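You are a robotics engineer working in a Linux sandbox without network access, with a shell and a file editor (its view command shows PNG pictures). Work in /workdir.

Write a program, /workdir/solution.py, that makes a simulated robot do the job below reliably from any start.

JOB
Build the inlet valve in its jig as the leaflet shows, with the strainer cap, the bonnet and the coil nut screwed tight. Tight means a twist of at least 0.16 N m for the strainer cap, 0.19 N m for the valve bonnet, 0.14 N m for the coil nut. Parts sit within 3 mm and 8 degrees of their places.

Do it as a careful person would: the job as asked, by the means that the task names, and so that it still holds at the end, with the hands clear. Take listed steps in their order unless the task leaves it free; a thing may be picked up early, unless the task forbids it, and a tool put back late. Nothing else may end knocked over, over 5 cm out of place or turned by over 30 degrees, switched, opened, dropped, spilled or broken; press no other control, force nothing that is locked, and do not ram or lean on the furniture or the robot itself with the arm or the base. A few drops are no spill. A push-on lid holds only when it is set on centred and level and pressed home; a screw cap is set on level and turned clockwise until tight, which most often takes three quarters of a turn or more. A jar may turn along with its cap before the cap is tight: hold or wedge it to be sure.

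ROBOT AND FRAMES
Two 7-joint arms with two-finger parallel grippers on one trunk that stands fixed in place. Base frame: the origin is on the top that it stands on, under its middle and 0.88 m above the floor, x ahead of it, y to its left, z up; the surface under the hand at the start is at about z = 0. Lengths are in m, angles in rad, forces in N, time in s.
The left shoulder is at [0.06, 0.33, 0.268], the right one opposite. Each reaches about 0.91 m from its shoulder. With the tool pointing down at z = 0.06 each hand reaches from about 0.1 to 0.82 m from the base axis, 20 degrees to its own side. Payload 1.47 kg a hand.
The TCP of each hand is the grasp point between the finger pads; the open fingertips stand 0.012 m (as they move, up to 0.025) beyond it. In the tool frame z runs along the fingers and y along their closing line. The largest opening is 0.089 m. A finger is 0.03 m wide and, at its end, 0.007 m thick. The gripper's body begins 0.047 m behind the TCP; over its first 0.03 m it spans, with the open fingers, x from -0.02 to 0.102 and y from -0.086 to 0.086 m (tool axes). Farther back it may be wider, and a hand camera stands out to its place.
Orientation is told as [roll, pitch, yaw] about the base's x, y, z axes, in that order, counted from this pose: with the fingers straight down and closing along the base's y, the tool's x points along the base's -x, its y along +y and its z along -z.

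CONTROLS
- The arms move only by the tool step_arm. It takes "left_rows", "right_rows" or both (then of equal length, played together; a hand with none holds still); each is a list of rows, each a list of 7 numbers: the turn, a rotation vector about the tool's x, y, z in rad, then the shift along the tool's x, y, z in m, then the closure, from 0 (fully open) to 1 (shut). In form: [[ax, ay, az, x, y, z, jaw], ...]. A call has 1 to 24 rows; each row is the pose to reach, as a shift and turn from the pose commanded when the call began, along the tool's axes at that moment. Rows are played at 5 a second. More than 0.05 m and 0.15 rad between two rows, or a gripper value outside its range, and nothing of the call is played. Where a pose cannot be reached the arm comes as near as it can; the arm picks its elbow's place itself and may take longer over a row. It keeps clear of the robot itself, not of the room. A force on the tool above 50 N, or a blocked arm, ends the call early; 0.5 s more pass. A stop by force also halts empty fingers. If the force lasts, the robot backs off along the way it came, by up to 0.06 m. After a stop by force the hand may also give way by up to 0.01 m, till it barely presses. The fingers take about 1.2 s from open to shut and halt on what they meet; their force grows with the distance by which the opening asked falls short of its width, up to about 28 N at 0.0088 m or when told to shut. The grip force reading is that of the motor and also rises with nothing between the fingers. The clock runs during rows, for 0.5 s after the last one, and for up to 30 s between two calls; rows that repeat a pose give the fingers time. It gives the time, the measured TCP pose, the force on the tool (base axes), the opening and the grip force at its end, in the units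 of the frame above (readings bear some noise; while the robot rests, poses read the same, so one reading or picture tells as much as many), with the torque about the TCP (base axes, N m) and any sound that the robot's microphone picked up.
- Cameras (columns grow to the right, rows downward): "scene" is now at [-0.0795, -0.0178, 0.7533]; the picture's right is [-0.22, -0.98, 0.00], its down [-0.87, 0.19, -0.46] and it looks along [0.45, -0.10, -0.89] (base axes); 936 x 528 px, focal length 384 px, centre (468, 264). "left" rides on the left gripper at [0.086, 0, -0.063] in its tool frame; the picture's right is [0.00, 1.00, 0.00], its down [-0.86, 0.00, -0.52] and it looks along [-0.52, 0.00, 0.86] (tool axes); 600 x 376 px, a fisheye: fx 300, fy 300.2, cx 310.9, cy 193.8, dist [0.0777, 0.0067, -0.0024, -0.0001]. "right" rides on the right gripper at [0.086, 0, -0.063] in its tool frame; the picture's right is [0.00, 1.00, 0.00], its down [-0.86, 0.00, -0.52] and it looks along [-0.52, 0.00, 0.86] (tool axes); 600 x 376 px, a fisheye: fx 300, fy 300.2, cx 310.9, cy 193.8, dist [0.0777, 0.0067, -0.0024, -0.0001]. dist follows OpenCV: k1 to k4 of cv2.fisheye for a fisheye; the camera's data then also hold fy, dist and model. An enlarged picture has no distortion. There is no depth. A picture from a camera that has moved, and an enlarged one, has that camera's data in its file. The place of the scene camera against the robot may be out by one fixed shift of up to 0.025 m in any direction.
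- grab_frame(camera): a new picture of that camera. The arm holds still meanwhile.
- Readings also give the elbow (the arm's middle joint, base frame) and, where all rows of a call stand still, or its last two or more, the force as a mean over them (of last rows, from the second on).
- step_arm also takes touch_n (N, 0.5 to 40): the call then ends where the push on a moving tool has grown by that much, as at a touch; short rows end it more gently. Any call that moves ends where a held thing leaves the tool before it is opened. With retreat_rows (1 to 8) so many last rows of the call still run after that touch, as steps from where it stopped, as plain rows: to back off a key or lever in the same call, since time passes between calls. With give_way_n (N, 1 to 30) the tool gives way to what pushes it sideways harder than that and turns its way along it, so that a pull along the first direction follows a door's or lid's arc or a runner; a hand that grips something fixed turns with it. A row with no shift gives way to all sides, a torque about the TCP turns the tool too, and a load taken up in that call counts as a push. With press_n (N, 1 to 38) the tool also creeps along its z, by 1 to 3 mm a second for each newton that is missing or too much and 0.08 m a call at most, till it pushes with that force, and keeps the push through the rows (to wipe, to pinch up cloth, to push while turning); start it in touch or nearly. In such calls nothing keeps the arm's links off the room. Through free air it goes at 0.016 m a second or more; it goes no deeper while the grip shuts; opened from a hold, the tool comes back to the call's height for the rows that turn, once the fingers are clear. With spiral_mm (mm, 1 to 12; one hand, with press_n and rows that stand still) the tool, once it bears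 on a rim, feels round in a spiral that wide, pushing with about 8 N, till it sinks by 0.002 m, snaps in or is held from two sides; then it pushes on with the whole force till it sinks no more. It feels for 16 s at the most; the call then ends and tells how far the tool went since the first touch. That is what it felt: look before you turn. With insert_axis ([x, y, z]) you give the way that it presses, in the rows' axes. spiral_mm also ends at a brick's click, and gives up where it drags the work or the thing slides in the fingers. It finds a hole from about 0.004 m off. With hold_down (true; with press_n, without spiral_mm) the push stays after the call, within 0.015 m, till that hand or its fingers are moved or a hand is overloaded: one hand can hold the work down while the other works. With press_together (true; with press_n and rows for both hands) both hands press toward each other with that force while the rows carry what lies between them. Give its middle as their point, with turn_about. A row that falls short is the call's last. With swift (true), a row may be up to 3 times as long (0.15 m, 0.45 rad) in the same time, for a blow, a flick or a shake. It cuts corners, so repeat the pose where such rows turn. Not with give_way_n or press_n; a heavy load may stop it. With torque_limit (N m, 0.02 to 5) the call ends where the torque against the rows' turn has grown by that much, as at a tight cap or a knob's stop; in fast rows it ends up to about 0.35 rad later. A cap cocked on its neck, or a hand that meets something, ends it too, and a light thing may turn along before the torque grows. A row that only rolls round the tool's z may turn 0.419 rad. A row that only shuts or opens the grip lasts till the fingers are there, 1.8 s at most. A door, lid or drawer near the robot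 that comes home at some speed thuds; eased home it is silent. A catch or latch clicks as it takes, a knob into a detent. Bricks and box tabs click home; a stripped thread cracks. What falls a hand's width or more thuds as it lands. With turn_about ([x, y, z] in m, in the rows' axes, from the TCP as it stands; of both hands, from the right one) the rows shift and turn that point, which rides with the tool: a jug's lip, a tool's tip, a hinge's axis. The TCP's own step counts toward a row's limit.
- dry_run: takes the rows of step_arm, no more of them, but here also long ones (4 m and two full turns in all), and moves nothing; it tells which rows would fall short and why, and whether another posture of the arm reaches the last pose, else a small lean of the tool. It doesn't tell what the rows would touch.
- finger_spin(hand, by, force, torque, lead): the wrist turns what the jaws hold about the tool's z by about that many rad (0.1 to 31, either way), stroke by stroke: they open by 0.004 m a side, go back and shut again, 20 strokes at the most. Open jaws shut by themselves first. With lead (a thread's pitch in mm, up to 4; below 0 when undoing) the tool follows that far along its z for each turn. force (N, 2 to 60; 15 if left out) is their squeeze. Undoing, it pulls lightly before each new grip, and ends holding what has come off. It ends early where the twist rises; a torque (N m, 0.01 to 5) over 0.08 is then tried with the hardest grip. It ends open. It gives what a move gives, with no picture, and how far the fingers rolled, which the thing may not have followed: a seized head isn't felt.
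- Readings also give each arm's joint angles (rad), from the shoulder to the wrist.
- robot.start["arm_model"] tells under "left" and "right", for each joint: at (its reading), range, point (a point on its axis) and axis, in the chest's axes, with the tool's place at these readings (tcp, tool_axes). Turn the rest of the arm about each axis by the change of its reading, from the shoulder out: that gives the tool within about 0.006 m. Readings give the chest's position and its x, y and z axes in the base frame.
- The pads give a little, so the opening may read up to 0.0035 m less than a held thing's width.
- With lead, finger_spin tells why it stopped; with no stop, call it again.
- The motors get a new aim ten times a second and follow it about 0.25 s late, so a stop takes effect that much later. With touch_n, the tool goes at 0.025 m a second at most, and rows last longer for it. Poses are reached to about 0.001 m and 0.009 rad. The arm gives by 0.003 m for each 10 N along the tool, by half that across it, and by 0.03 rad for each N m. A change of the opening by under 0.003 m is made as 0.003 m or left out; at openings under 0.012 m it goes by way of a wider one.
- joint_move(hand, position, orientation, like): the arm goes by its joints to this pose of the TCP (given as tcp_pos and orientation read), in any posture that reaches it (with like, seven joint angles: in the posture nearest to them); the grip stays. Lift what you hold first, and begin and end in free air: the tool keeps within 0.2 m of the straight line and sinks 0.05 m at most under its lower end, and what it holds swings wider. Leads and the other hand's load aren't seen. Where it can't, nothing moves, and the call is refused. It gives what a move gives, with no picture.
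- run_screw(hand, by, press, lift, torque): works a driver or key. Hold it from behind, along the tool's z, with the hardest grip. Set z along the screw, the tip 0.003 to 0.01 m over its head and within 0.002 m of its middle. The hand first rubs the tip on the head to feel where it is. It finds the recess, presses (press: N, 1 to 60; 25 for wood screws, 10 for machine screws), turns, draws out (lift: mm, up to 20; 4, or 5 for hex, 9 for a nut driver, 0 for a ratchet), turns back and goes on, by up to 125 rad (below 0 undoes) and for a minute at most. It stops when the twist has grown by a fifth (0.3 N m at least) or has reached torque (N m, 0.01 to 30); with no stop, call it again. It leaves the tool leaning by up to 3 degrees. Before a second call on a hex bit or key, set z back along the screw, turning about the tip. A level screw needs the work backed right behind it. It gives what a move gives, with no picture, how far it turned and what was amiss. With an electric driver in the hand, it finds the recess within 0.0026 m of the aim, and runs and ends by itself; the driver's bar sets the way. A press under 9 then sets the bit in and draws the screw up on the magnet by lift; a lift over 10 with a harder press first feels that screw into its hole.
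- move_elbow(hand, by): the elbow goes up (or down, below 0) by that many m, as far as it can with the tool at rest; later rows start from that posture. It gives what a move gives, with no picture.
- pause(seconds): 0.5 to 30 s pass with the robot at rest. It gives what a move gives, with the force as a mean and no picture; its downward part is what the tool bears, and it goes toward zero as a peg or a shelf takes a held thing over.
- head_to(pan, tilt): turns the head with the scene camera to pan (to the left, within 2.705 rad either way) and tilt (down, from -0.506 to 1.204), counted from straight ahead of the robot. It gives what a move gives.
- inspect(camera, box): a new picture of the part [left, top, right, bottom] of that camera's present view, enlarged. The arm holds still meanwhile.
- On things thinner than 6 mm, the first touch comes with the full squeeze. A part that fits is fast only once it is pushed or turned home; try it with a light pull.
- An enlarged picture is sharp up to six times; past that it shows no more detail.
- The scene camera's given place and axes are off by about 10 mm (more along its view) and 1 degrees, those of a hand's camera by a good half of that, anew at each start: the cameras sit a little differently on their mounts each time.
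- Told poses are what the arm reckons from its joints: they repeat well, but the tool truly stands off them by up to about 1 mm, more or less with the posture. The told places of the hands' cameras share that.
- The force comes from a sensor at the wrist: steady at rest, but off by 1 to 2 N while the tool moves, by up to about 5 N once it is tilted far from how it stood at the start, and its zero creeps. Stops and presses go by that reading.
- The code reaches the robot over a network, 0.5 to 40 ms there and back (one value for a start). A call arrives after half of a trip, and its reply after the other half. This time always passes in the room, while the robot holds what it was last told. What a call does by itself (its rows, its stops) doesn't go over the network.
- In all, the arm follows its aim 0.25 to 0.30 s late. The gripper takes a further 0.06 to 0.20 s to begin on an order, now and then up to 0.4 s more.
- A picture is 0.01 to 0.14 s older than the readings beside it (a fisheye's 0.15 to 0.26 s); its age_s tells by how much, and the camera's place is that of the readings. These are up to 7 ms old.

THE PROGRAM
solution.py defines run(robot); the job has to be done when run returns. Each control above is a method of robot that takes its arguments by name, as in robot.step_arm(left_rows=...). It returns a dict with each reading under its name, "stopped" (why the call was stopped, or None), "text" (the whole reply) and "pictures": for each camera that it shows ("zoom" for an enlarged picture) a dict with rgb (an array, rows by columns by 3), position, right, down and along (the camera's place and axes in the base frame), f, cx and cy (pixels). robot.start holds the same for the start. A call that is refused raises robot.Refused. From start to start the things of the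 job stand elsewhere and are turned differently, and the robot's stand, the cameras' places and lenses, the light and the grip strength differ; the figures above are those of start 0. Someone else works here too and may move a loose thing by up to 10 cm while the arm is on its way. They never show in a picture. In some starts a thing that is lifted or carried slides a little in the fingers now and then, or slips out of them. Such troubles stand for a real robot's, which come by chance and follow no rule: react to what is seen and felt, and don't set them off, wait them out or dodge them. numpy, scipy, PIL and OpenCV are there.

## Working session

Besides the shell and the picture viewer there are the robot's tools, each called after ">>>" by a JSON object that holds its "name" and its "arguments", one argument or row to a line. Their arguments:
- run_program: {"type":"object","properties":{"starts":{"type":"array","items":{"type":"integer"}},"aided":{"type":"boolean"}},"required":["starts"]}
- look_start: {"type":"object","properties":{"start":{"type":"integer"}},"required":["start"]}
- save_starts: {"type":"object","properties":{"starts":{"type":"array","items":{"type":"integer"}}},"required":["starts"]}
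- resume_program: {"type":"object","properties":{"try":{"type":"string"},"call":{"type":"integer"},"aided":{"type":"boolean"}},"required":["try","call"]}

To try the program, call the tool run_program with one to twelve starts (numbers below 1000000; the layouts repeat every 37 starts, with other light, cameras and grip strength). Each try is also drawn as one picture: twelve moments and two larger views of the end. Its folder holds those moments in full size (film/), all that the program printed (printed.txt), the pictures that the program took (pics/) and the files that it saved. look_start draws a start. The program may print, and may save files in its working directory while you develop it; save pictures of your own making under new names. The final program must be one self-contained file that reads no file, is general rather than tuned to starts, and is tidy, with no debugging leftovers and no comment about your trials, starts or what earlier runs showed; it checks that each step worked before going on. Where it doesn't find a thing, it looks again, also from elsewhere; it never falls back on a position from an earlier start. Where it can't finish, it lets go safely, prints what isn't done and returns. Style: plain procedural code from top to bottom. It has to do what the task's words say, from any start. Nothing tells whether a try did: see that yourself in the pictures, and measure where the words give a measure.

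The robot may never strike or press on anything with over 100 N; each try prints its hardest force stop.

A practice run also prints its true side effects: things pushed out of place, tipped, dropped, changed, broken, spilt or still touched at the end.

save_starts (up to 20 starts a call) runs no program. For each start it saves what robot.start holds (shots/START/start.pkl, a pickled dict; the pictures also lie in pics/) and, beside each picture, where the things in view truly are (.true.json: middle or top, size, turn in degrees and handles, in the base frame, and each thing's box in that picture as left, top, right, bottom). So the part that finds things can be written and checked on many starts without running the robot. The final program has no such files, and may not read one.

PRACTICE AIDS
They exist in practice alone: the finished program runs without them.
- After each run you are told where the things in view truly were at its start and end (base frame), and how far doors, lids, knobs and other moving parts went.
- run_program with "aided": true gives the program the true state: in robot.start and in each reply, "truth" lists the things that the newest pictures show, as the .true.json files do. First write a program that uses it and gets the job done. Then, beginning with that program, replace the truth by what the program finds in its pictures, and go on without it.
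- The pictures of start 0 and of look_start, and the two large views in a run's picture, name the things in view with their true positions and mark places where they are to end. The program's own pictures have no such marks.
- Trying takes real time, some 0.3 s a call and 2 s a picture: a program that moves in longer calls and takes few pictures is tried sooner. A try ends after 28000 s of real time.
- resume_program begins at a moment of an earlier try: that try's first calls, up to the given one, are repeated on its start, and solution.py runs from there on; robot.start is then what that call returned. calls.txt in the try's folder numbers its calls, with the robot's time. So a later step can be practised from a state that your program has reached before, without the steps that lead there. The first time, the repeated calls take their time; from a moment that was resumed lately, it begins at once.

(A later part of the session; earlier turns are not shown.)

```bash
cd /workdir && ls && wc -l src/*.py
```

```text
build.py
cal1.py
cal_cache.pkl
dev.py
exp
fits.pkl
mont.py
mount33.npy
pics
prof.py
prof2.py
prof3.py
resume.py
runs
shots
show.py
solution.py
src
start0
t1.py
t10.py
t11.py
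t12.py
t13.py
t14.py
t15.py
t2.py
t3.py
t4.py
t5.py
t5b.py
t6.py
t7.py
t8.py
t9.py
tl.py
tri.py
vis0.py
   94 src/10_head.py
  160 src/20_parts.py
  161 src/30_room.py
  220 src/40_arm.py
  133 src/50_sight.py
   76 src/52_fit.py
   92 src/55_bench.py
  162 src/60_search.py
  267 src/70_handling.py
  211 src/80_assembly.py
 1576 total
```

```bash
cd /workdir && cat src/10_head.py src/20_parts.py src/30_room.py
```

```text
"""Builds the inlet valve in its jig, part by part, in the order of the leaflet.

All parts are bodies of revolution. They are found and measured by fitting their outlines to
pictures of the hand cameras, stood upright on the kit board where they lie or lean, taken from
above and put into their seats by feel. Poses are 4 x 4 matrices, lengths are in metres.
"""
from types import SimpleNamespace

import cv2
import numpy as np
from scipy.optimize import least_squares
from scipy.spatial.transform import Rotation

MM = 0.001
DEG = np.pi / 180
UP = np.array([0.0, 0.0, 1.0])
HANDS = ("right", "left")

cell = SimpleNamespace()  # what is known of the robot and the bench; filled in by run()


class Trouble(Exception):
    """A step didn't work; the text says what was seen or felt."""


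# ---------------------------------------------------------------- frames

def turn(vector):
    """Rotation matrices of rotation vectors."""
    vector = np.asarray(vector, float)
    return Rotation.from_rotvec(vector.reshape(-1, 3)).as_matrix().reshape(vector.shape + (3,))


def turn_vector(axes):
    """Rotation vectors of rotation matrices."""
    return Rotation.from_matrix(axes.reshape(-1, 3, 3)).as_rotvec().reshape(axes.shape[:-1])


def frame(place=(0, 0, 0), axes=np.eye(3)):
    """Poses from places and axes."""
    place = np.asarray(place, float)
    pose = np.zeros(np.broadcast_shapes(place.shape[:-1], axes.shape[:-2]) + (4, 4))
    pose[..., :3, :3], pose[..., :3, 3], pose[..., 3, 3] = axes, place, 1
    return pose


def spin(angle):
    """Poses turned about z."""
    return frame(axes=turn(np.multiply.outer(angle, UP)))


def nudge(step):
    """The pose of a shift (first three numbers) and a rotation vector (last three)."""
    return frame(step[..., :3], turn(step[..., 3:6]))


def inverse(pose):
    return np.linalg.inv(pose)


def carry(pose, points):
    """Points (n x 3) as they lie once their frame is at each of the poses."""
    return points @ np.swapaxes(pose[..., :3, :3], -1, -2) + pose[..., None, :3, 3]


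def raised(pose, height):
    return frame(height * UP) @ pose


def length(vector):
    return np.linalg.norm(vector, axis=-1)


def unit(vector):
    return vector / (length(vector)[..., None] + 1e-12)


def along(place, axis):
    """The pose at a place whose z runs along an axis, by the least turn from upright."""
    axis = unit(np.asarray(axis, float))
    hinge = unit(np.cross(UP, axis) + [1e-9, 0, 0])
    return frame(place, turn(hinge * np.arccos(np.clip(axis[..., 2:], -1, 1))))


def tilt(pose):
    """The angle between a pose's z and the vertical."""
    return np.arccos(np.clip(pose[..., 2, 2], -1, 1))


def between(start, end, shares):
    """Poses on the straight way from one pose to another."""
    step = inverse(start) @ end
    return start @ nudge(np.multiply.outer(shares, np.r_[step[:3, 3], turn_vector(step[:3, :3])]))



# ---------------------------------------------------------------- parts

# Colour of each finish and its spread, as logarithms of red/green, blue/green and brightness
# against the wood of the kit board.
FINISHES = {
    "brass": ((0.06, -0.40, -0.20), (0.12, 0.14, 0.80)),
    "steel": ((-0.10, 0.17, -0.10), (0.10, 0.18, 0.90)),
    "white": ((-0.13, 0.22, 0.30), (0.07, 0.10, 0.35)),
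    "black": ((-0.14, 0.26, -1.15), (0.08, 0.14, 0.40)),
    "red": ((0.48, 0.15, -0.80), (0.14, 0.12, 0.50)),
    "blue": ((-0.50, 0.68, -0.45), (0.15, 0.15, 0.50)),
}


def polar(radius, angle, height):
    return np.stack(np.broadcast_arrays(radius * np.cos(angle), radius * np.sin(angle), height), -1)


def revolved(section, grips=(), rests=(), marks=(), ribs=(), spacing=2.0):
    """A body of revolution as sample points about its middle, from measures in mm above its foot.

    section: the corners of its half cross-section, anticlockwise: radius, height and, where it
    changes, the finish from there on. grips: radius and heights of the stretches that may be
    gripped. rests: tilts in degrees at which it rests other than upright. marks: straight edges that
    tell how it is turned. ribs: radius and height of further circular edges.
    """
    corners = np.array([corner[:2] for corner in section], float)
    half = corners[:, 1].max() / 2
    corners[:, 1] -= half
    size = np.hypot(corners[:, 0].max(), half)
    edges, flanks, skin = [], [], []
    for radius, height in np.r_[corners, np.reshape(ribs, (-1, 2)) - [0, half]]:
        angles = np.linspace(0, 2 * np.pi, int(2 * np.pi * radius / spacing), endpoint=False)
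        edges += zip(polar(radius, angles, height), polar(1, angles + np.pi / 2, 0))
    plain = len(edges)
    for start, end in np.reshape(marks, (-1, 2, 3)) - half * UP:
        edges += [(start + share * (end - start), unit(end - start)) for share in np.linspace(0.1, 0.9, 5)]
    for corner, start, end in zip(section, corners, np.roll(corners, -1, 0)):
        if len(corner) > 2:
            finish = list(FINISHES).index(corner[2])
        width, normal = length(end - start), unit(end - start)[::-1] * [1, -1]
        count = round(width / spacing) if abs(normal[0]) > 0.2 and start[0] + end[0] else 0
        flanks += [(*(start + (end - start) * (step + 0.5) / count), *normal) for step in range(count)]
        count = int(np.pi * (start[0] + end[0]) * width / (2 * spacing) ** 2)
        skin += [(*(start + (end - start) * (step + 0.5) / count), *normal, 2.4 * step, finish)
                 for step in range(count)]
    inside = np.zeros((1600, 600), np.uint8)
    cv2.fillPoly(inside, [np.int32(corners * 10 + [0, 800])], 1)
    return SimpleNamespace(
        corners=corners * MM, half=half * MM, radius=corners[:, 0].max() * MM, spacing=spacing * MM,
        inside=cv2.erode(inside, np.ones((5, 5))), edges=np.array(edges) * [[MM], [1]],
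        flanks=np.array(flanks) * [MM, MM, 1, 1], skin=np.array(skin) * [MM, MM, 1, 1, 1, 1],
        grips=(np.reshape(grips, (-1, 3)) - [0, half, half]) * MM, rests=np.array(rests) * DEG, marks=len(edges) - plain,
        size=size * MM, pixel=size * MM / (28 if len(ribs) else 15))


def sheet(*corners, patches=()):
    """A flat thing as points on the straight edges between its corners, and on patches of a finish."""
    edges = [(np.add(start, share * np.subtract(end, start)), unit(np.subtract(end, start)))
             for start, end in zip(corners, corners[1:])
             for share in np.arange(0.005, 1, 0.01 / length(np.subtract(end, start)))]
    skin = [(np.hypot(x, y), z, 0, 1, np.arctan2(y, x), list(FINISHES).index(finish)) for x, y, z, finish in patches]
    return SimpleNamespace(edges=np.array(edges), flanks=np.zeros((0, 4)), skin=np.reshape(skin, (-1, 6)),
                           radius=0, half=0, spacing=1, inside=np.zeros((1, 1)))


BOARD = sheet((0.14, 0.24, 0), (-0.14, 0.24, 0), (-0.14, -0.24, 0), (0.14, -0.24, 0), (0.14, 0.24, 0))
LEAFLET = sheet((0.02, 0.21, 0.055), (0, 0.21, 0), (0, -0.21, 0), (0.02, -0.21, 0.055),
                patches=[(x, y, z, finish) for y in np.linspace(-0.2, 0.2, 21)
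                         for x, z, finish in ((0.003, 0.008, "white"), (-0.012, 0, "black"))])

TERMINAL_EDGES = [((x, y * side, 23.2), (to_x, to_y * side, 23.2)) for side in (-1, 1)
                  for x, y, to_x, to_y in ((21.5, 3, 29, 3), (29, 3, 29, 9), (20, 9, 29, 9))]
LABEL_EDGES = [polar(21.2, np.array(angles) * DEG, np.array(heights)) for angles, heights in
               [((start, start + 20), (height, height)) for start in range(130, 230, 20) for height in (7, 27.3)]
               + [((angle, angle), (7, 27.3)) for angle in (130, 230)]]

PARTS = {
    "mesh strainer": revolved(
        [(0, 0, "white"), (6.65, 0), (7.6, 1), (7.6, 4), (7.1, 4, "steel"), (7.1, 32, "white"), (7.6, 32),
         (7.6, 35), (6.65, 36), (0, 36)],
        grips=[(7.6, 0, 36)], rests=[90], spacing=1.5),
    "strainer cap": revolved(
        [(11.8, 0, "brass"), (15.8, 0), (15.8, 22.7), (14.4, 24), (0, 24), (0, 21), (11.8, 21)],
        grips=[(16, 0, 24)], rests=[90, 180]),
    "valve diaphragm": revolved(
        [(0, 0, "red"), (15, 0), (16, 1), (16, 3.6), (15.6, 4), (9.2, 4, "white"), (9.2, 19.6), (8.8, 20),
         (7.8, 20), (6.8, 19), (6.8, 4, "red"), (0, 4)],
        grips=[(9.2, 4, 20), (16, 0, 4)], rests=[113, 180]),
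    "valve plunger": revolved(
        [(0, 0, "steel"), (5.5, 0), (6.5, 1), (6.5, 33.5), (6, 34), (3.5, 34), (3.5, 41), (2.5, 42), (0, 42)],
        grips=[(6.5, 0, 34), (3.5, 34, 42)], rests=[90], spacing=1.2),
    "plunger spring": revolved(
        [(4.6, 0, "steel"), (5.9, 0), (5.9, 16), (4.6, 16)],
        grips=[(6, 0, 16)], rests=[90], ribs=[(5.9, height) for height in np.arange(1.6, 15, 1.6)], spacing=1.2),
    "valve bonnet": revolved(
        [(21, 0, "brass"), (24.7, 0), (24.7, 21.1), (24, 22), (9, 22, "steel"), (9, 56.8), (8, 57.8), (4, 57.8),
         (4, 69), (3, 71), (0, 71), (0, 55, "black"), (7, 55), (7, 20, "brass"), (9, 18), (20.3, 18), (20.3, 0.7)],
        grips=[(25, 0, 22), (9, 22, 58), (4, 58, 71)], rests=[113], spacing=2.5),
    "solenoid coil": revolved(
        [(10, 0, "black"), (19.6, 0), (21, 1.4), (21, 34.6), (19.6, 36), (10, 36), (9.6, 35.5), (9.6, 0.5)],
        grips=[(21, 0, 36)], rests=[90, 180], marks=TERMINAL_EDGES + LABEL_EDGES, spacing=2.5),
    "coil nut": revolved(
        [(4.3, 0, "blue"), (8, 0), (8, 4), (13.8, 4), (13.8, 13.2), (13.1, 14), (4.3, 14)],
        grips=[(14, 4, 14), (8, 0, 4)], rests=[90, 180], spacing=1.5),
    "large port": revolved(
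        [(0, 23, "brass"), (0, 0), (24, 0), (24, 27.4), (23.4, 28), (20, 28), (20, 34.4), (19.4, 35), (17.7, 35),
         (16.8, 33.8), (16.8, 23)],
        grips=[(24, 0, 28), (20, 28, 35)]),
    "small port": revolved(
        [(0, 10, "brass"), (0, 0), (15, 0), (15, 27.4), (14.4, 28), (11.2, 28), (11.2, 34.4), (10.6, 35),
         (9.2, 35), (8.4, 34), (8.4, 10)],
        grips=[(15, 0, 28), (11.2, 28, 35)], spacing=1.5),
}


def unhidden(part, points, eyes):
    """Which points of a part aren't hidden by the part itself; all in its own axes."""
    reach = np.arange(0.8 * MM, 2 * max(part.radius, part.half), 0.7 * part.spacing, dtype=np.float32)
    x, y, z = np.moveaxis(np.float32(points)[..., None] + np.float32(unit(eyes - points))[..., None] * reach, -2, 0)
    rows, columns = np.int32(z * 1e4 + 800), np.int32(np.hypot(x, y) * 1e4)
    return ~part.inside[rows.clip(0, 1599), columns.clip(0, 599)].any(-1)


def unscreened(points, view):
    """Which points aren't hidden behind the board's edge, or behind the parts that screen a view."""
    eye = view.pose[:3, 3]
    sunk = (BOARD_TOP - points[..., 2:]).clip(0)
    clear = (sunk[..., 0] < 2 * MM) | (ground(points + (eye - points) * sunk / (eye - points)[..., 2:]) == 0)
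    for part, pose in view.screens:
        clear &= unhidden(part, carry(inverse(pose), points), carry(inverse(pose), eye[None]))
    return clear


def outline(part, poses, view):
    """Points on the edges of a part as seen in a view: points, directions and which are in sight."""
    eyes = carry(inverse(poses), view.pose[None, :3, 3])
    radius, height, out, up = np.tile(part.flanks, (2, 1)).T
    cosine = (radius - (eyes[..., 2] - height) * up / out) / (length(eyes[..., :2]) + 1e-9)
    angle = np.arctan2(eyes[..., 1], eyes[..., 0])
    angle = angle + np.arccos(cosine.clip(-1, 1)) * np.repeat([1, -1], len(part.flanks))
    fixed = np.broadcast_to(part.edges, poses.shape[:-2] + part.edges.shape)
    points = np.concatenate([polar(radius, angle, height), fixed[..., 0, :]], -2)
    ways = np.concatenate([polar(-up, angle, out), fixed[..., 1, :]], -2)
    seen = unhidden(part, points, eyes)
    seen[..., :len(radius)] &= np.abs(cosine) < 1
    points = carry(poses, points)
    return points, ways @ np.swapaxes(poses[..., :3, :3], -1, -2), seen & (not part.half or unscreened(points, view))


def surface(part, poses, view):
    """Points on the faces of a part, and how squarely each is seen in a view."""
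    eyes = carry(inverse(poses), view.pose[None, :3, 3])
    radius, height, out, up, angle, _ = part.skin.T
    points = polar(radius, angle, height)
    facing = (polar(out, angle, up) * unit(eyes - points)).sum(-1).clip(0) * unhidden(part, points, eyes)
    points = carry(poses, points)
    return points, facing * (not part.half or unscreened(points, view))

# ---------------------------------------------------------------- solids and clearance

BOARD_HALF = np.array([0.14, 0.24])
BOARD_TOP = 0.012

# Fixed things, as spans of x, y and z from the middle of the kit board.
FIXTURES = [
    (-0.140, 0.140, -0.240, 0.240, -0.050, 0.012),  # kit board
    (-1.000, 1.000, -1.500, 1.500, -0.050, 0.000),  # bench
    (-0.067, -0.003, -0.086, 0.088, 0.000, 0.031),  # jig
    (-0.050, -0.020, -0.077, 0.079, 0.000, 0.039),  # pipe of the valve body
    (-0.112, 0.160, 0.283, 0.640, 0.050, 0.110),  # carton
    (-0.112, 0.300, 0.390, 0.640, 0.000, 0.060),  # frame under the carton
    (0.021, 0.082, -0.450, -0.285, 0.193, 0.530),  # control box
    (0.002, 0.030, -0.430, -0.303, 0.222, 0.385),  # its knobs
    (0.030, 0.100, -0.395, -0.325, 0.000, 0.200),  # its post
    (-0.062, 0.450, -0.312, -0.290, 0.030, 0.056),  # water pipe
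    (0.015, 0.045, -0.315, -0.285, 0.000, 0.062),  # its clamp
    (-0.075, -0.025, -0.480, -0.300, 0.000, 0.072),  # water valve
    (-0.135, -0.050, -0.367, -0.343, 0.055, 0.076),  # its lever
    (-0.045, 0.450, -0.900, -0.465, 0.000, 0.700),  # humidifier
    (-0.092, -0.040, -0.535, -0.500, 0.190, 0.370),  # its handle
]

# Balls on the forearm, from the wrist: share of the way to the elbow, shifts along the axes of the
# forearm, the elbow and the wrist, and radius.
FOREARM = np.array([
    (0, 0, 0, 0.03, 0.05), (0, 0, 0, -0.01, 0.05), (0, 0, 0, -0.05, 0.05), (0, -0.05, 0, -0.048, 0.05),
    (0, -0.10, 0, -0.032, 0.052), (0, -0.14, 0, -0.005, 0.054), (0, -0.19, 0, 0, 0.054), (0, -0.25, 0, 0, 0.058),
    (0, -0.26, -0.055, 0, 0.058), (1, 0, -0.05, 0, 0.07), (1, 0, 0.02, 0, 0.07)])

HOLDERS = [(-0.060, 0.190, 0.012, 0.022), (0.081, 0.041, 0.012, 0.022), (0.082, -0.029, 0.004, 0.022)]


def block(pose, half, rounded=False):
    """A box, or a cylinder along z, as one row: inverse pose, half sizes, kind."""
    return np.r_[inverse(pose)[:3].ravel(), half, rounded]


def span_block(pose, span):
    low, high = np.array(span[::2]), np.array(span[1::2])
    return block(pose @ frame((low + high) / 2), (high - low) / 2)


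def rod(start, end, radius):
    start, end = np.asarray(start, float), np.asarray(end, float)
    return block(along((start + end) / 2, end - start), [radius, radius, length(end - start) / 2], True)


def gaps(balls, solids):
    """The least distance from each set of balls (... x n x 4) to each solid."""
    solids = np.asarray(solids, np.float32)
    to_solid = solids[:, :12].reshape(-1, 4)
    points = balls[..., :3].astype(np.float32)
    local = np.abs(points @ to_solid[:, :3].T + to_solid[:, 3])
    x, y, z = local[..., 0::3], local[..., 1::3], local[..., 2::3] - solids[:, 14]
    rounded = solids[:, 15] > 0
    x, y = np.where(rounded, np.hypot(x, y), x) - solids[:, 12], np.where(rounded, -1, y - solids[:, 13])
    outside = np.sqrt(np.maximum(x, 0) ** 2 + np.maximum(y, 0) ** 2 + np.maximum(z, 0) ** 2)
    inside = np.minimum(np.maximum(np.maximum(x, y), z), 0)
    return (outside + inside - balls[..., 3:]).min(-2)


def carry_balls(pose, balls):
    points = carry(pose, balls[:, :3])
    return np.concatenate([points, np.broadcast_to(balls[:, 3:], points.shape[:-1] + (1,))], -1)


def fingertip(opening):
    """How far the fingertips stand beyond the TCP."""
    return np.sqrt(0.055 ** 2 - (opening / 2 - 0.0089) ** 2) - 0.0296


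def finger_balls(opening):
    """Points on the two fingers, in tool axes."""
    layers = [(back, out) for back in (0, 3, 7, 11, 15, 20, 25, 30, 35, 41) for out in (0, 7 if back < 11 else 14)]
    return np.array([(x * MM, side * (opening / 2 + out * MM), fingertip(opening) - back * MM, 0)
                     for side in (-1, 1) for back, out in layers
                     for x in np.linspace(-15, 15, 9 if back == 0 else 3)])


def hand_balls(opening):
    """Balls that cover the hand behind its fingers, with room to spare, in tool axes."""
    y, z = opening / 2 / MM, fingertip(opening) / MM
    knuckles = [(x, side * (y + out), z - back, 13) for side in (-1, 1) for x in (-6, 6)
                for out, back in ((10, 46), (23, 59), (37, 72), (24, 90))]
    body = [(x, y, -58, 15) for x in (-14, 0, 14) for y in (-40, -20, 0, 20, 40)]
    body += [(0, y, z, 36) for y in (-24, 0, 24) for z in (-90, -122)]
    body += [(-45, y, z, 17) for y in (-7, 7) for z in (-95, -112)]
    camera = [(92, 0, -72, 26), (70, 0, -95, 16), (50, 0, -112, 16)]
    wrist = [(0, 0, -160, 54), (0, 0, -190, 48), (0, 0, -225, 48), (0, 0, -255, 50)]
    return np.array(knuckles + body + camera + wrist) * MM


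def padded_hand(opening):
    """Balls that cover the fingers and the hand, with the room that they need in free air."""
    return np.r_[finger_balls(opening)[::4] + [0, 0, 0, 6 * MM], hand_balls(opening)]


def link_balls(points, axes):
    """Balls that cover the wrist joint, forearm and elbow, from the joints' points and axes."""
    axes = axes * axes[..., :1, 2:]  # one arm is the mirror image of the other
    basis = np.stack([points[..., 3, :] - points[..., 5, :], axes[..., 4, :], axes[..., 3, :], axes[..., 5, :]], -2)
    centres = points[..., 5:6, :] + FOREARM[:, :4] @ basis
    return np.concatenate([centres, np.broadcast_to(FOREARM[:, 4:], centres.shape[:-1] + (1,))], -1)


def part_solids(name, pose):
    solids = [block(pose @ frame((low + high) / 2 * UP), [radius, radius, (high - low) / 2], True)
              for radius, low, high in PARTS[name].grips]
    return solids + [span_block(pose, np.array([19, 29, -9, 9, 4, 6]) * MM)] * bool(PARTS[name].marks)


def part_balls(part):
    """Points on the edges and faces of a part."""
    points = np.r_[part.edges[::5, 0], polar(part.skin[::4, 0], part.skin[::4, 4], part.skin[::4, 1])]
    return np.c_[points, np.zeros(len(points))]


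def column_solids(hand):
    """The column that an arm stands on, and its shoulder."""
    shoulder = np.add(cell.robot.start["arm_model"][hand]["point"][0], cell.robot.start["chest position"])
    return [rod(shoulder * [1, 1, 0], shoulder, 0.064), rod(shoulder - 0.07 * UP, shoulder + 0.06 * UP, 0.10)]


def robot_solids(hand):
    """The mast and the other arm, which waits while this one works."""
    other = other_hand(hand)
    pose, points, _ = chain(other, cell.parked[other])
    return column_solids(other) + [
        rod((0, 0, 0), (0, 0, 0.8), 0.05), rod(points[0], points[2], 0.09), rod(points[2], points[5], 0.12),
        rod(points[5], points[6], 0.09), span_block(pose, (-0.06, 0.11, -0.09, 0.09, -0.3, 0.025))]


def room_solids():
    """The fixed things around the board, and the leaflet; for what isn't found yet, the space it may be in."""
    if cell.board is None:
        return [span_block(frame(), (0.1, 1.0, -1.0, 0.7, 0, 0.24))]
    solids = [span_block(cell.board, span) for span in FIXTURES]
    solids += [rod(*carry(cell.board, np.array([[x, y, 0], [x, y, top]])), radius)
               for x, y, radius, top in HOLDERS]
    if cell.leaflet is None:
        return solids + [span_block(cell.board, (0.15, 0.6, -0.4, 0.4, 0, 0.27))]
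    lean = frame(axes=turn([0, 20 * DEG, 0]))
    return solids + [span_block(cell.leaflet @ lean, (0, 0.05, -0.22, 0.22, 0, 0.29))]


def obstacles(hand, skip=()):
    """All that a hand has to keep clear of, less the named parts."""
    solids = room_solids() + robot_solids(hand)
    for name, pose in cell.poses.items():
        if name not in skip:
            solids += part_solids(name, pose)
    return np.array(solids)


def airspace(hand):
    """The obstacles for moves through free air, with the layer in which loose parts may lie unseen."""
    return np.vstack([obstacles(hand), span_block(frame(), (-1, 1, -1.5, 1.5, 0, 0.058))])
```

```bash
cd /workdir && cat src/40_arm.py src/50_sight.py src/52_fit.py
```

```text
# ---------------------------------------------------------------- arms

TOOL_DOWN = np.diag([-1.0, 1.0, -1.0])
WIDEST = 0.0888
COMPASS = np.arange(16) * 22.5 * DEG
PARKING = {"left": (0.33, 0.36, 0.40), "right": (0.40, -0.27, 0.57)}


def other_hand(hand):
    return HANDS[1 - HANDS.index(hand)]


def order(control, **arguments):
    """Calls a control of the robot and keeps its readings."""
    reply = getattr(cell.robot, control)(**arguments)
    if "left_tcp_pos" in reply:
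        cell.reading = reply
    return reply


def tool(hand):
    """The measured pose of a hand."""
    axes = Rotation.from_euler("xyz", cell.reading[hand + "_orientation"]).as_matrix()
    return frame(cell.reading[hand + "_tcp_pos"], axes @ TOOL_DOWN)


def joints(hand):
    return np.array(cell.reading[hand + "_joint angles"])


def opening(hand):
    return cell.reading[hand + "_grip_width"]


def pointing_down(place, yaw, pitch=0.0):
    """Tool poses with the fingers down; pitch leans them towards the camera's side."""
    lean = turn(np.multiply.outer(pitch, [0, 1, 0]))
    return frame(place, spin(yaw)[..., :3, :3] @ TOOL_DOWN @ lean)


def chain(hand, angles):
    """The tool pose and the joints' points and axes for sets of joint angles."""
    model = cell.robot.start["arm_model"][hand]
    pose = frame(np.broadcast_to(cell.robot.start["chest position"], angles.shape[:-1] + (3,)))
    axes, points = unit(np.array(model["axis"])), np.array(model["point"])
    turns = turn((angles - model["at"])[..., None] * axes)
    steps = frame(points - (turns @ points[..., None])[..., 0], turns)
    poses = []
    for joint in range(7):
        poses.append(pose)
        pose = pose @ steps[..., joint, :, :]
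    poses = np.stack(poses, -3)
    return (pose @ frame(model["tcp"], np.array(model["tool_axes"]).T),
            (poses[..., :3, :3] @ points[..., None])[..., 0] + poses[..., :3, 3],
            (poses[..., :3, :3] @ axes[..., None])[..., 0])


def solve(hand, poses, angles):
    """Joint angles near the given ones that reach the poses, and which of them do."""
    low, high = np.array(cell.robot.start["arm_model"][hand]["range"]).T
    angles = np.array(np.broadcast_to(angles, poses.shape[:-2] + (7,)))
    swivel = angles[..., 2:3].copy()
    for _ in range(25):
        pose, points, axes = chain(hand, angles)
        twist = turn_vector(poses[..., :3, :3] @ np.swapaxes(pose[..., :3, :3], -1, -2))
        error = np.concatenate([poses[..., :3, 3] - pose[..., :3, 3], 0.3 * twist,
                                0.01 * (swivel - angles[..., 2:3])], -1)
        slopes = np.concatenate([np.cross(axes, pose[..., None, :3, 3] - points), 0.3 * axes,
                                 np.broadcast_to(0.01 * np.eye(7)[:, 2:3], axes.shape[:-1] + (1,))], -1)
        normal = slopes @ np.swapaxes(slopes, -1, -2) + 2e-5 * np.eye(7)
        step = np.linalg.solve(normal, slopes @ error[..., None])[..., 0]
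        largest = np.abs(step).max(-1, keepdims=True)
        angles = np.clip(angles + step / np.maximum(1, largest / 0.4), low + 0.08, high - 0.08)
        if largest.max() < 1e-3:
            break
    return angles, (length(error[..., :6]) < 1 * MM) & (angles[..., 3] > 0.65)


def postures(hand, poses):
    """Elbow-up joint angles for tool poses, and which of them reach."""
    model = cell.robot.start["arm_model"][hand]
    sense = np.sign(model["axis"][0][2])
    wrist = poses[..., :3, 3] - 0.25 * poses[..., :3, 2] - model["point"][0]
    heading = np.arctan2(wrist[..., 1], wrist[..., 0])
    angles = np.zeros(heading.shape + (7,)) + [0, -0.2, 0, 2.2, 0, 1.0, 0]
    angles[..., 0] = sense * heading
    pose, _, axes = chain(hand, angles)
    level = along(UP, -poses[..., :3, 2])[..., :3, :3] @ pose[..., :3, 0:1]
    sine = (np.cross(level[..., 0], poses[..., :3, 0]) * poses[..., :3, 2]).sum(-1)
    roll = np.arctan2(sine, (level[..., 0] * poses[..., :3, 0]).sum(-1))
    angles[..., 6] = roll * np.sign((axes[..., 6, :] * pose[..., :3, 2]).sum(-1))
    return solve(hand, poses, angles)


def arm_gaps(hand, angles, solids, balls):
    """Distances to each solid from an arm whose hand is covered by the given balls."""
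    pose, points, axes = chain(hand, angles)
    balls = carry_balls(pose, balls)
    return np.concatenate([gaps(np.concatenate([balls, link_balls(points, axes)], -2), solids),
                           gaps(balls, column_solids(hand))], -1)


def moving_balls(hand):
    """Balls that cover a hand as it is now, and what it holds, for moves through free air."""
    balls = padded_hand(opening(hand))
    if cell.held and cell.held.hand == hand:
        balls = np.r_[balls, carry_balls(cell.held.pose, part_balls(PARTS[cell.held.name])) + [0, 0, 0, 4 * MM]]
    return balls


def route(hand, goal, solids):
    """Postures to pass on a clear way to a goal posture, or None."""
    start, balls = joints(hand), moving_balls(hand)
    low, high = np.array(cell.robot.start["arm_model"][hand]["range"]).T
    least = np.minimum(arm_gaps(hand, np.array([start, goal]), solids, balls).min(0), 15 * MM)
    least = np.minimum(least - 1 * MM, 0.7 * least)

    def clear(one, two):
        count = int((np.abs(two - one) * [1, 1, 1, 1, 0.7, 0.7, 0.3]).sum() / 0.04) + 2
        way = np.linspace(one, two, count)
        return all((arm_gaps(hand, part, solids, balls) > least).all()
                   for part in (way[count // 2::count], way[::5], way))

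    if clear(start, goal):
        return [goal]
    chance = np.random.default_rng(0)
    ahead, behind = [[start]], [[goal]]
    for attempt in range(400):
        spread = (0.15 + attempt / 250) * np.array([0.6, 1, 0.5, 1, 0.5, 0.8, 1.5])
        via = start + chance.uniform() * (goal - start) + chance.normal(0, spread)
        via = np.clip(via, low + 0.1, high - 0.1)
        pose = chain(hand, via)[0]
        if pose[2, 2] > -0.2 or (arm_gaps(hand, via, solids, balls) < 20 * MM).any():
            continue
        found = []
        for ways in (ahead, behind):
            nearest = sorted(ways[1:], key=lambda way: length(way[-1] - via))
            way = next((way for way in ways[:1] + nearest[:2] if clear(way[-1], via)), None)
            if way:
                ways.append(way + [via])
            found.append(way)
        if all(found):
            return found[0][1:] + [via] + found[1][::-1]
    return None


def travel(hand, pose, angles):
    """Moves an arm by its joints, round the obstacles, to a pose in a posture; tells whether it got there."""
    way = route(hand, angles, airspace(hand))
    for via in way or []:
        start = joints(hand)
        count = int(np.abs(via - start)[:6].max() / 0.8) + 1
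        for step in np.linspace(start, via, count + 1)[1:]:
            aim = pose if np.allclose(step, angles) else chain(hand, step)[0]
            try:
                reply = order("joint_move", hand=hand, position=aim[:3, 3].tolist(), like=step.tolist(),
                              orientation=Rotation.from_matrix(aim[:3, :3] @ TOOL_DOWN).as_euler("xyz").tolist())
            except cell.robot.Refused:
                return False
            cell.aim[hand] = aim
            if reply["stopped"]:
                cell.aim[hand] = tool(hand)
                raise Trouble(reply["stopped"])
    return way is not None


def go_to_best(hand, poses, costs):
    """Takes a hand to the cheapest of the poses that it has room at; gives its number, or None."""
    angles, reached = postures(hand, poses)
    room = arm_gaps(hand, angles, airspace(hand), moving_balls(hand)).min(-1)
    costs = costs + 0.03 * length(angles - joints(hand)) + 10 * (0.025 - room).clip(0)
    for best in [index for index in costs.argsort() if reached[index] and room[index] > 6 * MM][:4]:
        if travel(hand, poses[best], angles[best]):
            return best
    return None


def park(hand):
    """Takes a hand up and out of the other one's way."""
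    poses = pointing_down(PARKING[hand], COMPASS, 0.3)
    if length(tool(hand)[:3, 3] - PARKING[hand]) > 0.01 and go_to_best(hand, poses, 0) is None:
        raise Trouble(f"the {hand} arm can't get out of the way")
    cell.parked[hand] = joints(hand)


def take_turn(hand):
    """Makes this the hand that works; the other one waits aside."""
    park(other_hand(hand))
    cell.hand = hand


def play(hand, poses, **options):
    """Plays poses as rows of one call; gives the reason if it was stopped."""
    steps = inverse(cell.aim[hand]) @ poses
    rows = np.c_[turn_vector(steps[:, :3, :3]), steps[:, :3, 3], np.full(len(steps), cell.closure[hand])]
    reply = order("step_arm", **{hand + "_rows": rows.tolist()}, **options)
    cell.aim[hand] = poses[-1]
    if reply["stopped"] or "press_n" in options or length(tool(hand)[:3, 3] - poses[-1, :3, 3]) > 3 * MM:
        cell.aim[hand] = tool(hand)
    return reply["stopped"]


def glide(hand, goal, pace=0.025, **options):
    """Moves a hand straight to a pose by so many metres a row; gives the reason if it was stopped."""
    step = inverse(cell.aim[hand]) @ goal
    count = int(max(length(step[:3, 3]) / pace, length(turn_vector(step[:3, :3])) / 0.13)) + 1
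    way = between(cell.aim[hand], goal, np.r_[np.arange(1, count + 1) / count, 1])
    for first in range(0, len(way), 24):
        stopped = play(hand, way[first:first + 24], **options)
        if stopped:
            return stopped
    return None


def set_fingers(hand, width):
    """Drives the fingers to an opening and waits for them."""
    cell.closure[hand] = float(np.clip(1 - width / 0.089, 0, 1))
    play(hand, np.array([cell.aim[hand]] * 3))



# ---------------------------------------------------------------- pictures

CAMERA = frame([0.086, 0, -0.063], turn([0, -0.5411, 0]) @ turn(90 * DEG * UP))  # in tool axes


def fisheye_pixels(lens, points):
    """Pixels of points, given in the axes of a hand camera."""
    off_axis = length(points[..., :2]) + 1e-9
    angle = np.arctan2(off_axis, points[..., 2])
    bent = angle * np.polyval(np.r_[lens["dist"][::-1], 1], angle ** 2)
    return points[..., :2] * (bent / off_axis)[..., None] * [lens["f"], lens["fy"]] + [lens["cx"], lens["cy"]]


def photograph(hand, target, radius):
    """An enlarged picture of the ball around a place, from a hand at rest."""
    lens = cell.robot.start["pictures"][hand]
    local = carry(inverse(tool(hand) @ cell.mount[hand]), target[None])[0]
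    half = np.clip(lens["f"] * radius / length(local), 40, 180)
    middle = fisheye_pixels(lens, local).clip(half, np.array(lens["rgb"].shape[1::-1]) - 1 - half)
    box = np.r_[middle - half, middle + half].round().astype(int).tolist()
    picture = order("inspect", camera=hand, box=box)["pictures"]["zoom"]
    return SimpleNamespace(hand=hand, tool=tool(hand), rgb=picture["rgb"], focal=picture["f"],
                           centre=np.array([picture["cx"], picture["cy"]]), target=target, range=length(local),
                           views={}, screens=[])


def look_at(hand, target, radius, distance, side=UP, seen_from=()):
    """A picture of a place from as near the given side as there is room, unlike the views already had."""
    yaws, pitches = (grid.ravel() for grid in np.meshgrid(COMPASS, [-0.3, 0, 0.27, 0.54, 0.8]))
    poses = pointing_down((0, 0, 0), yaws, pitches)
    cameras = poses @ cell.mount[hand]
    sides = -cameras[:, :3, 2]
    poses = frame(target + distance * sides - cameras[:, :3, 3]) @ poses
    costs = length(sides - unit(side)) + 0.3 * (pitches > 0.6)
    for earlier in seen_from:
        costs = costs + 3 * (0.7 - length(sides - unit(earlier - target))).clip(0)
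    line = np.pad(target + sides[:, None] * np.geomspace(0.008, distance, 25)[:, None], ((0, 0), (0, 0), (0, 1)))
    solids = obstacles(hand)
    beside = gaps(np.r_[target, 0][None], solids)
    hidden = ((beside.clip(max=0.01) - gaps(line, solids)) * (beside > 0)).max(-1).clip(0)
    if go_to_best(hand, poses, costs + 100 * hidden) is None:
        return None
    if cell.closure[hand] > 0.01 and gaps(carry_balls(tool(hand), padded_hand(WIDEST)), solids).min() > 0:
        set_fingers(hand, WIDEST)
    else:
        order("pause", seconds=0.5)
    return photograph(hand, target, radius)


def tones(rgb):
    """Logarithms of red/green, blue/green and brightness."""
    red, green, blue = np.moveaxis(np.log(np.float32(rgb) + 15), -1, 0)
    return np.stack([red - green, blue - green, green], -1)


def study(shot, pixel):
    """Maps of the edges and finishes in a picture, at so many metres a pixel."""
    side = min(round(len(shot.rgb) * shot.range / shot.focal / pixel), len(shot.rgb))
    if side not in shot.views:
        shot.views[side] = view_at(shot, side)
    view = shot.views[side]
    view.pose, view.screens = shot.tool @ cell.mount[shot.hand], shot.screens
    return view


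def view_at(shot, side):
    scale = side / len(shot.rgb)
    rgb = cv2.resize(np.float32(shot.rgb), (side, side), interpolation=cv2.INTER_AREA)
    levels = cv2.GaussianBlur(np.log(rgb + 25), (0, 0), 0.7)
    across, down = cv2.Sobel(levels, -1, 1, 0, scale=1 / 8), cv2.Sobel(levels, -1, 0, 1, scale=1 / 8)
    tensor = np.dstack([across ** 2 - down ** 2, 2 * across * down, across ** 2 + down ** 2])
    tensor = tensor.reshape(side, side, 3, 3).sum(-1)
    grain = max(6 * np.median(tensor[..., 2]), 0.03 ** 2)
    soft = cv2.GaussianBlur(tensor, (0, 0), 0.7)
    colour = tones(rgb) - cell.wood[shot.hand]
    maps = [soft[..., 0] / (soft[..., 2] + grain), soft[..., 1] / (soft[..., 2] + grain)]
    maps += [1 / (1 + ((((colour - mean) / spread) ** 2).sum(-1) / 4) ** 2) for mean, spread in FINISHES.values()]
    busy = cv2.GaussianBlur(soft[..., 2] / (soft[..., 2] + grain), (0, 0), 1.5)
    maps[2 + list(FINISHES).index("steel")] *= (2 * busy).clip(0, 1)  # plain grey is the bench
    return SimpleNamespace(focal=shot.focal * scale, centre=(shot.centre + 0.5) * scale - 0.5, tensor=tensor,
                           pixel=shot.range / shot.focal / scale, grain=grain, maps=np.float32(maps),
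                           foreign=(length(colour[..., :2]) / 0.08 - 1).clip(0, 1))


def project(view, points):
    local = (points - view.pose[:3, 3]) @ view.pose[:3, :3]
    return view.centre + view.focal * local[..., :2] / local[..., 2:]


def rays(view, pixels):
    """Directions from the camera through pixels."""
    local = np.concatenate([(pixels - view.centre) / view.focal, np.ones(pixels.shape[:-1] + (1,))], -1)
    return unit(local @ view.pose[:3, :3].T)


def in_frame(view, pixels):
    return ((pixels > 1) & (pixels < len(view.tensor) - 2)).all(-1)


def sample(image, pixels):
    flat = np.float32(pixels).reshape(-1, 2)
    padded = np.r_[flat, np.zeros((-len(flat) % 1024, 2), np.float32)].reshape(-1, 1024, 2)
    values = cv2.remap(image, padded, None, cv2.INTER_LINEAR).reshape(-1, *image.shape[2:])
    return values[:len(flat)].reshape(pixels.shape[:-1] + image.shape[2:])


def traced(view, points, ways):
    """Pixels of edge points, the normals there, and how far each piece of edge is foreshortened."""
    pixels = project(view, points)
    step = project(view, points + 0.1 * MM * ways) - pixels
    squarely = length(np.cross(ways, unit(points - view.pose[:3, 3])))
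    return pixels, unit(step)[..., ::-1] * [-1, 1], squarely


def doubled(normals):
    """Cosine and sine of twice the normals' angle, which is how the edge maps tell directions."""
    return np.stack([normals[..., 0] ** 2 - normals[..., 1] ** 2, 2 * normals[..., 0] * normals[..., 1]], -1)


def nearest_edges(view, pixels, normals, gate):
    """How far along its normal each point is from a likely edge of its direction, and how clear that is."""
    steps = np.arange(-np.ceil(gate) - 2, np.ceil(gate) + 2.1)
    tensor = sample(view.tensor, pixels[..., None, :] + steps[:, None] * normals[..., None, :])
    aligned = (tensor[..., :2] * doubled(normals)[..., None, :]).sum(-1)
    power = np.log((aligned + tensor[..., 2]).clip(1e-9))
    before, here, after = power[..., :-2], power[..., 1:-1], power[..., 2:]
    offsets = steps[1:-1] + (0.5 * (before - after) / np.minimum(before - 2 * here + after, -1e-6)).clip(-1, 1)
    clarity = (aligned / (tensor[..., 2] + view.grain))[..., 1:-1].clip(0) * ((here >= before) & (here > after))
    clarity = clarity * np.exp(-(offsets / gate) ** 2)
    best = clarity.argmax(-1)[..., None]
    return np.take_along_axis(offsets, best, -1)[..., 0], np.take_along_axis(clarity, best, -1)[..., 0]


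# ---------------------------------------------------------------- fitting outlines

COLOUR_WEIGHT = 0.4  # against edges
FIXED = 1e-6  # the leeway of what is known


def match_maps(part, poses, view, reach):
    """How well each pose matches a view when its picture is shifted by so many pixels at most."""
    points, ways, seen = outline(part, poses, view)
    pixels, normals, squarely = traced(view, points, ways)
    edges = doubled(normals) * shares(seen * squarely)[..., None]
    skin, facing = surface(part, poses, view)
    layers = np.r_[np.repeat([0, 1], points.shape[1]), 2 + part.skin[:, 5].astype(int)]
    pixels = np.concatenate([pixels, pixels, project(view, skin)], 1)
    weights = np.float32(np.c_[edges[..., 0], edges[..., 1], COLOUR_WEIGHT * shares(facing)] * in_frame(view, pixels))
    padded = np.pad(view.maps, ((0, 0), (reach, reach), (reach, reach)))
    windows = np.lib.stride_tricks.sliding_window_view(padded, (2 * reach + 1, 2 * reach + 1), (1, 2))
    return np.array([np.tensordot(weight[used], windows[layers[used], spots[used, 1], spots[used, 0]], 1)
                     for spots, weight, used in zip(pixels.round().astype(int), weights, weights != 0)])


def slide(part, poses, views, reach):
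    """Each pose slid over the bench, by so many pixels at most, to where it matches the views best."""
    steps = np.arange(-reach, reach + 1) * views[0].pixel
    shifts = np.stack(np.meshgrid(steps, steps, 0), -1).reshape(-1, 3)
    shifts = shifts[length(shifts[:, :2]) <= steps[-1]]
    middle, matches = poses[:, :3, 3].mean(0), 0
    for view in views:
        moves = (project(view, middle + shifts) - project(view, middle)).round().astype(int)
        most = np.abs(moves).max()
        matches = matches + match_maps(part, poses, view, most)[:, moves[:, 1] + most, moves[:, 0] + most]
    return frame(shifts[matches.argmax(1)]) @ poses, matches.max(1) / len(views)


def shares(weights):
    return weights / (weights.sum(-1, keepdims=True) + 1e-9)


def refine(part, poses, views, leeway, gates=(2.5, 2, 1.5, 1.5), anchors=None):
    """Poses drawn to the edges in the views; leeway is how freely they shift and turn from their anchors."""
    anchors = poses if anchors is None else anchors
    for gate in gates:
        places, axes = poses[:, :3, 3], poses[:, :3, :3]
        back = np.c_[anchors[:, :3, 3] - places, turn_vector(anchors[:, :3, :3] @ np.swapaxes(axes, 1, 2))]
        normal, pull = np.diag(1 / leeway ** 2), back / leeway ** 2
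        for view in views:
            points, ways, seen = outline(part, poses, view)
            pixels, normals, squarely = traced(view, points, ways)
            offsets, clarity = nearest_edges(view, pixels, normals, gate)
            planes = np.concatenate([view.focal * normals, ((view.centre - pixels) * normals).sum(-1)[..., None]], -1)
            planes = planes @ view.pose[:3, :3].T / ((points - view.pose[:3, 3]) @ view.pose[:3, 2:3])
            slopes = np.concatenate([planes, np.cross(points - places[:, None], planes)], -1)
            weighted = np.swapaxes(slopes * (clarity * seen * squarely * in_frame(view, pixels))[..., None], 1, 2)
            normal, pull = normal + weighted @ slopes, pull + (weighted @ offsets[..., None])[..., 0]
        step = np.linalg.solve(normal, pull[..., None])[..., 0]
        poses = frame(places + step[:, :3], turn(step[:, 3:]) @ axes)
    return poses


def likeness(part, poses, view):
    """For each pose, the share of its edges and the share of its colours that the view bears out."""
    points, ways, seen = outline(part, poses, view)
    pixels, normals, squarely = traced(view, points, ways)
    clarity = nearest_edges(view, pixels, normals, 1.5)[1]
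    skin, facing = surface(part, poses, view)
    spots = project(view, skin)
    columns, rows = np.moveaxis(spots.round().astype(int).clip(0, len(view.tensor) - 1), -1, 0)
    colours = view.maps[2 + part.skin[:, 5].astype(int), rows, columns]
    return ((clarity * shares(seen * squarely) * in_frame(view, pixels)).sum(-1),
            (colours * shares(facing) * in_frame(view, spots)).sum(-1))


def leeway(shift, swing):
    return np.r_[np.broadcast_to(shift, 3), np.broadcast_to(swing, 3)]
```

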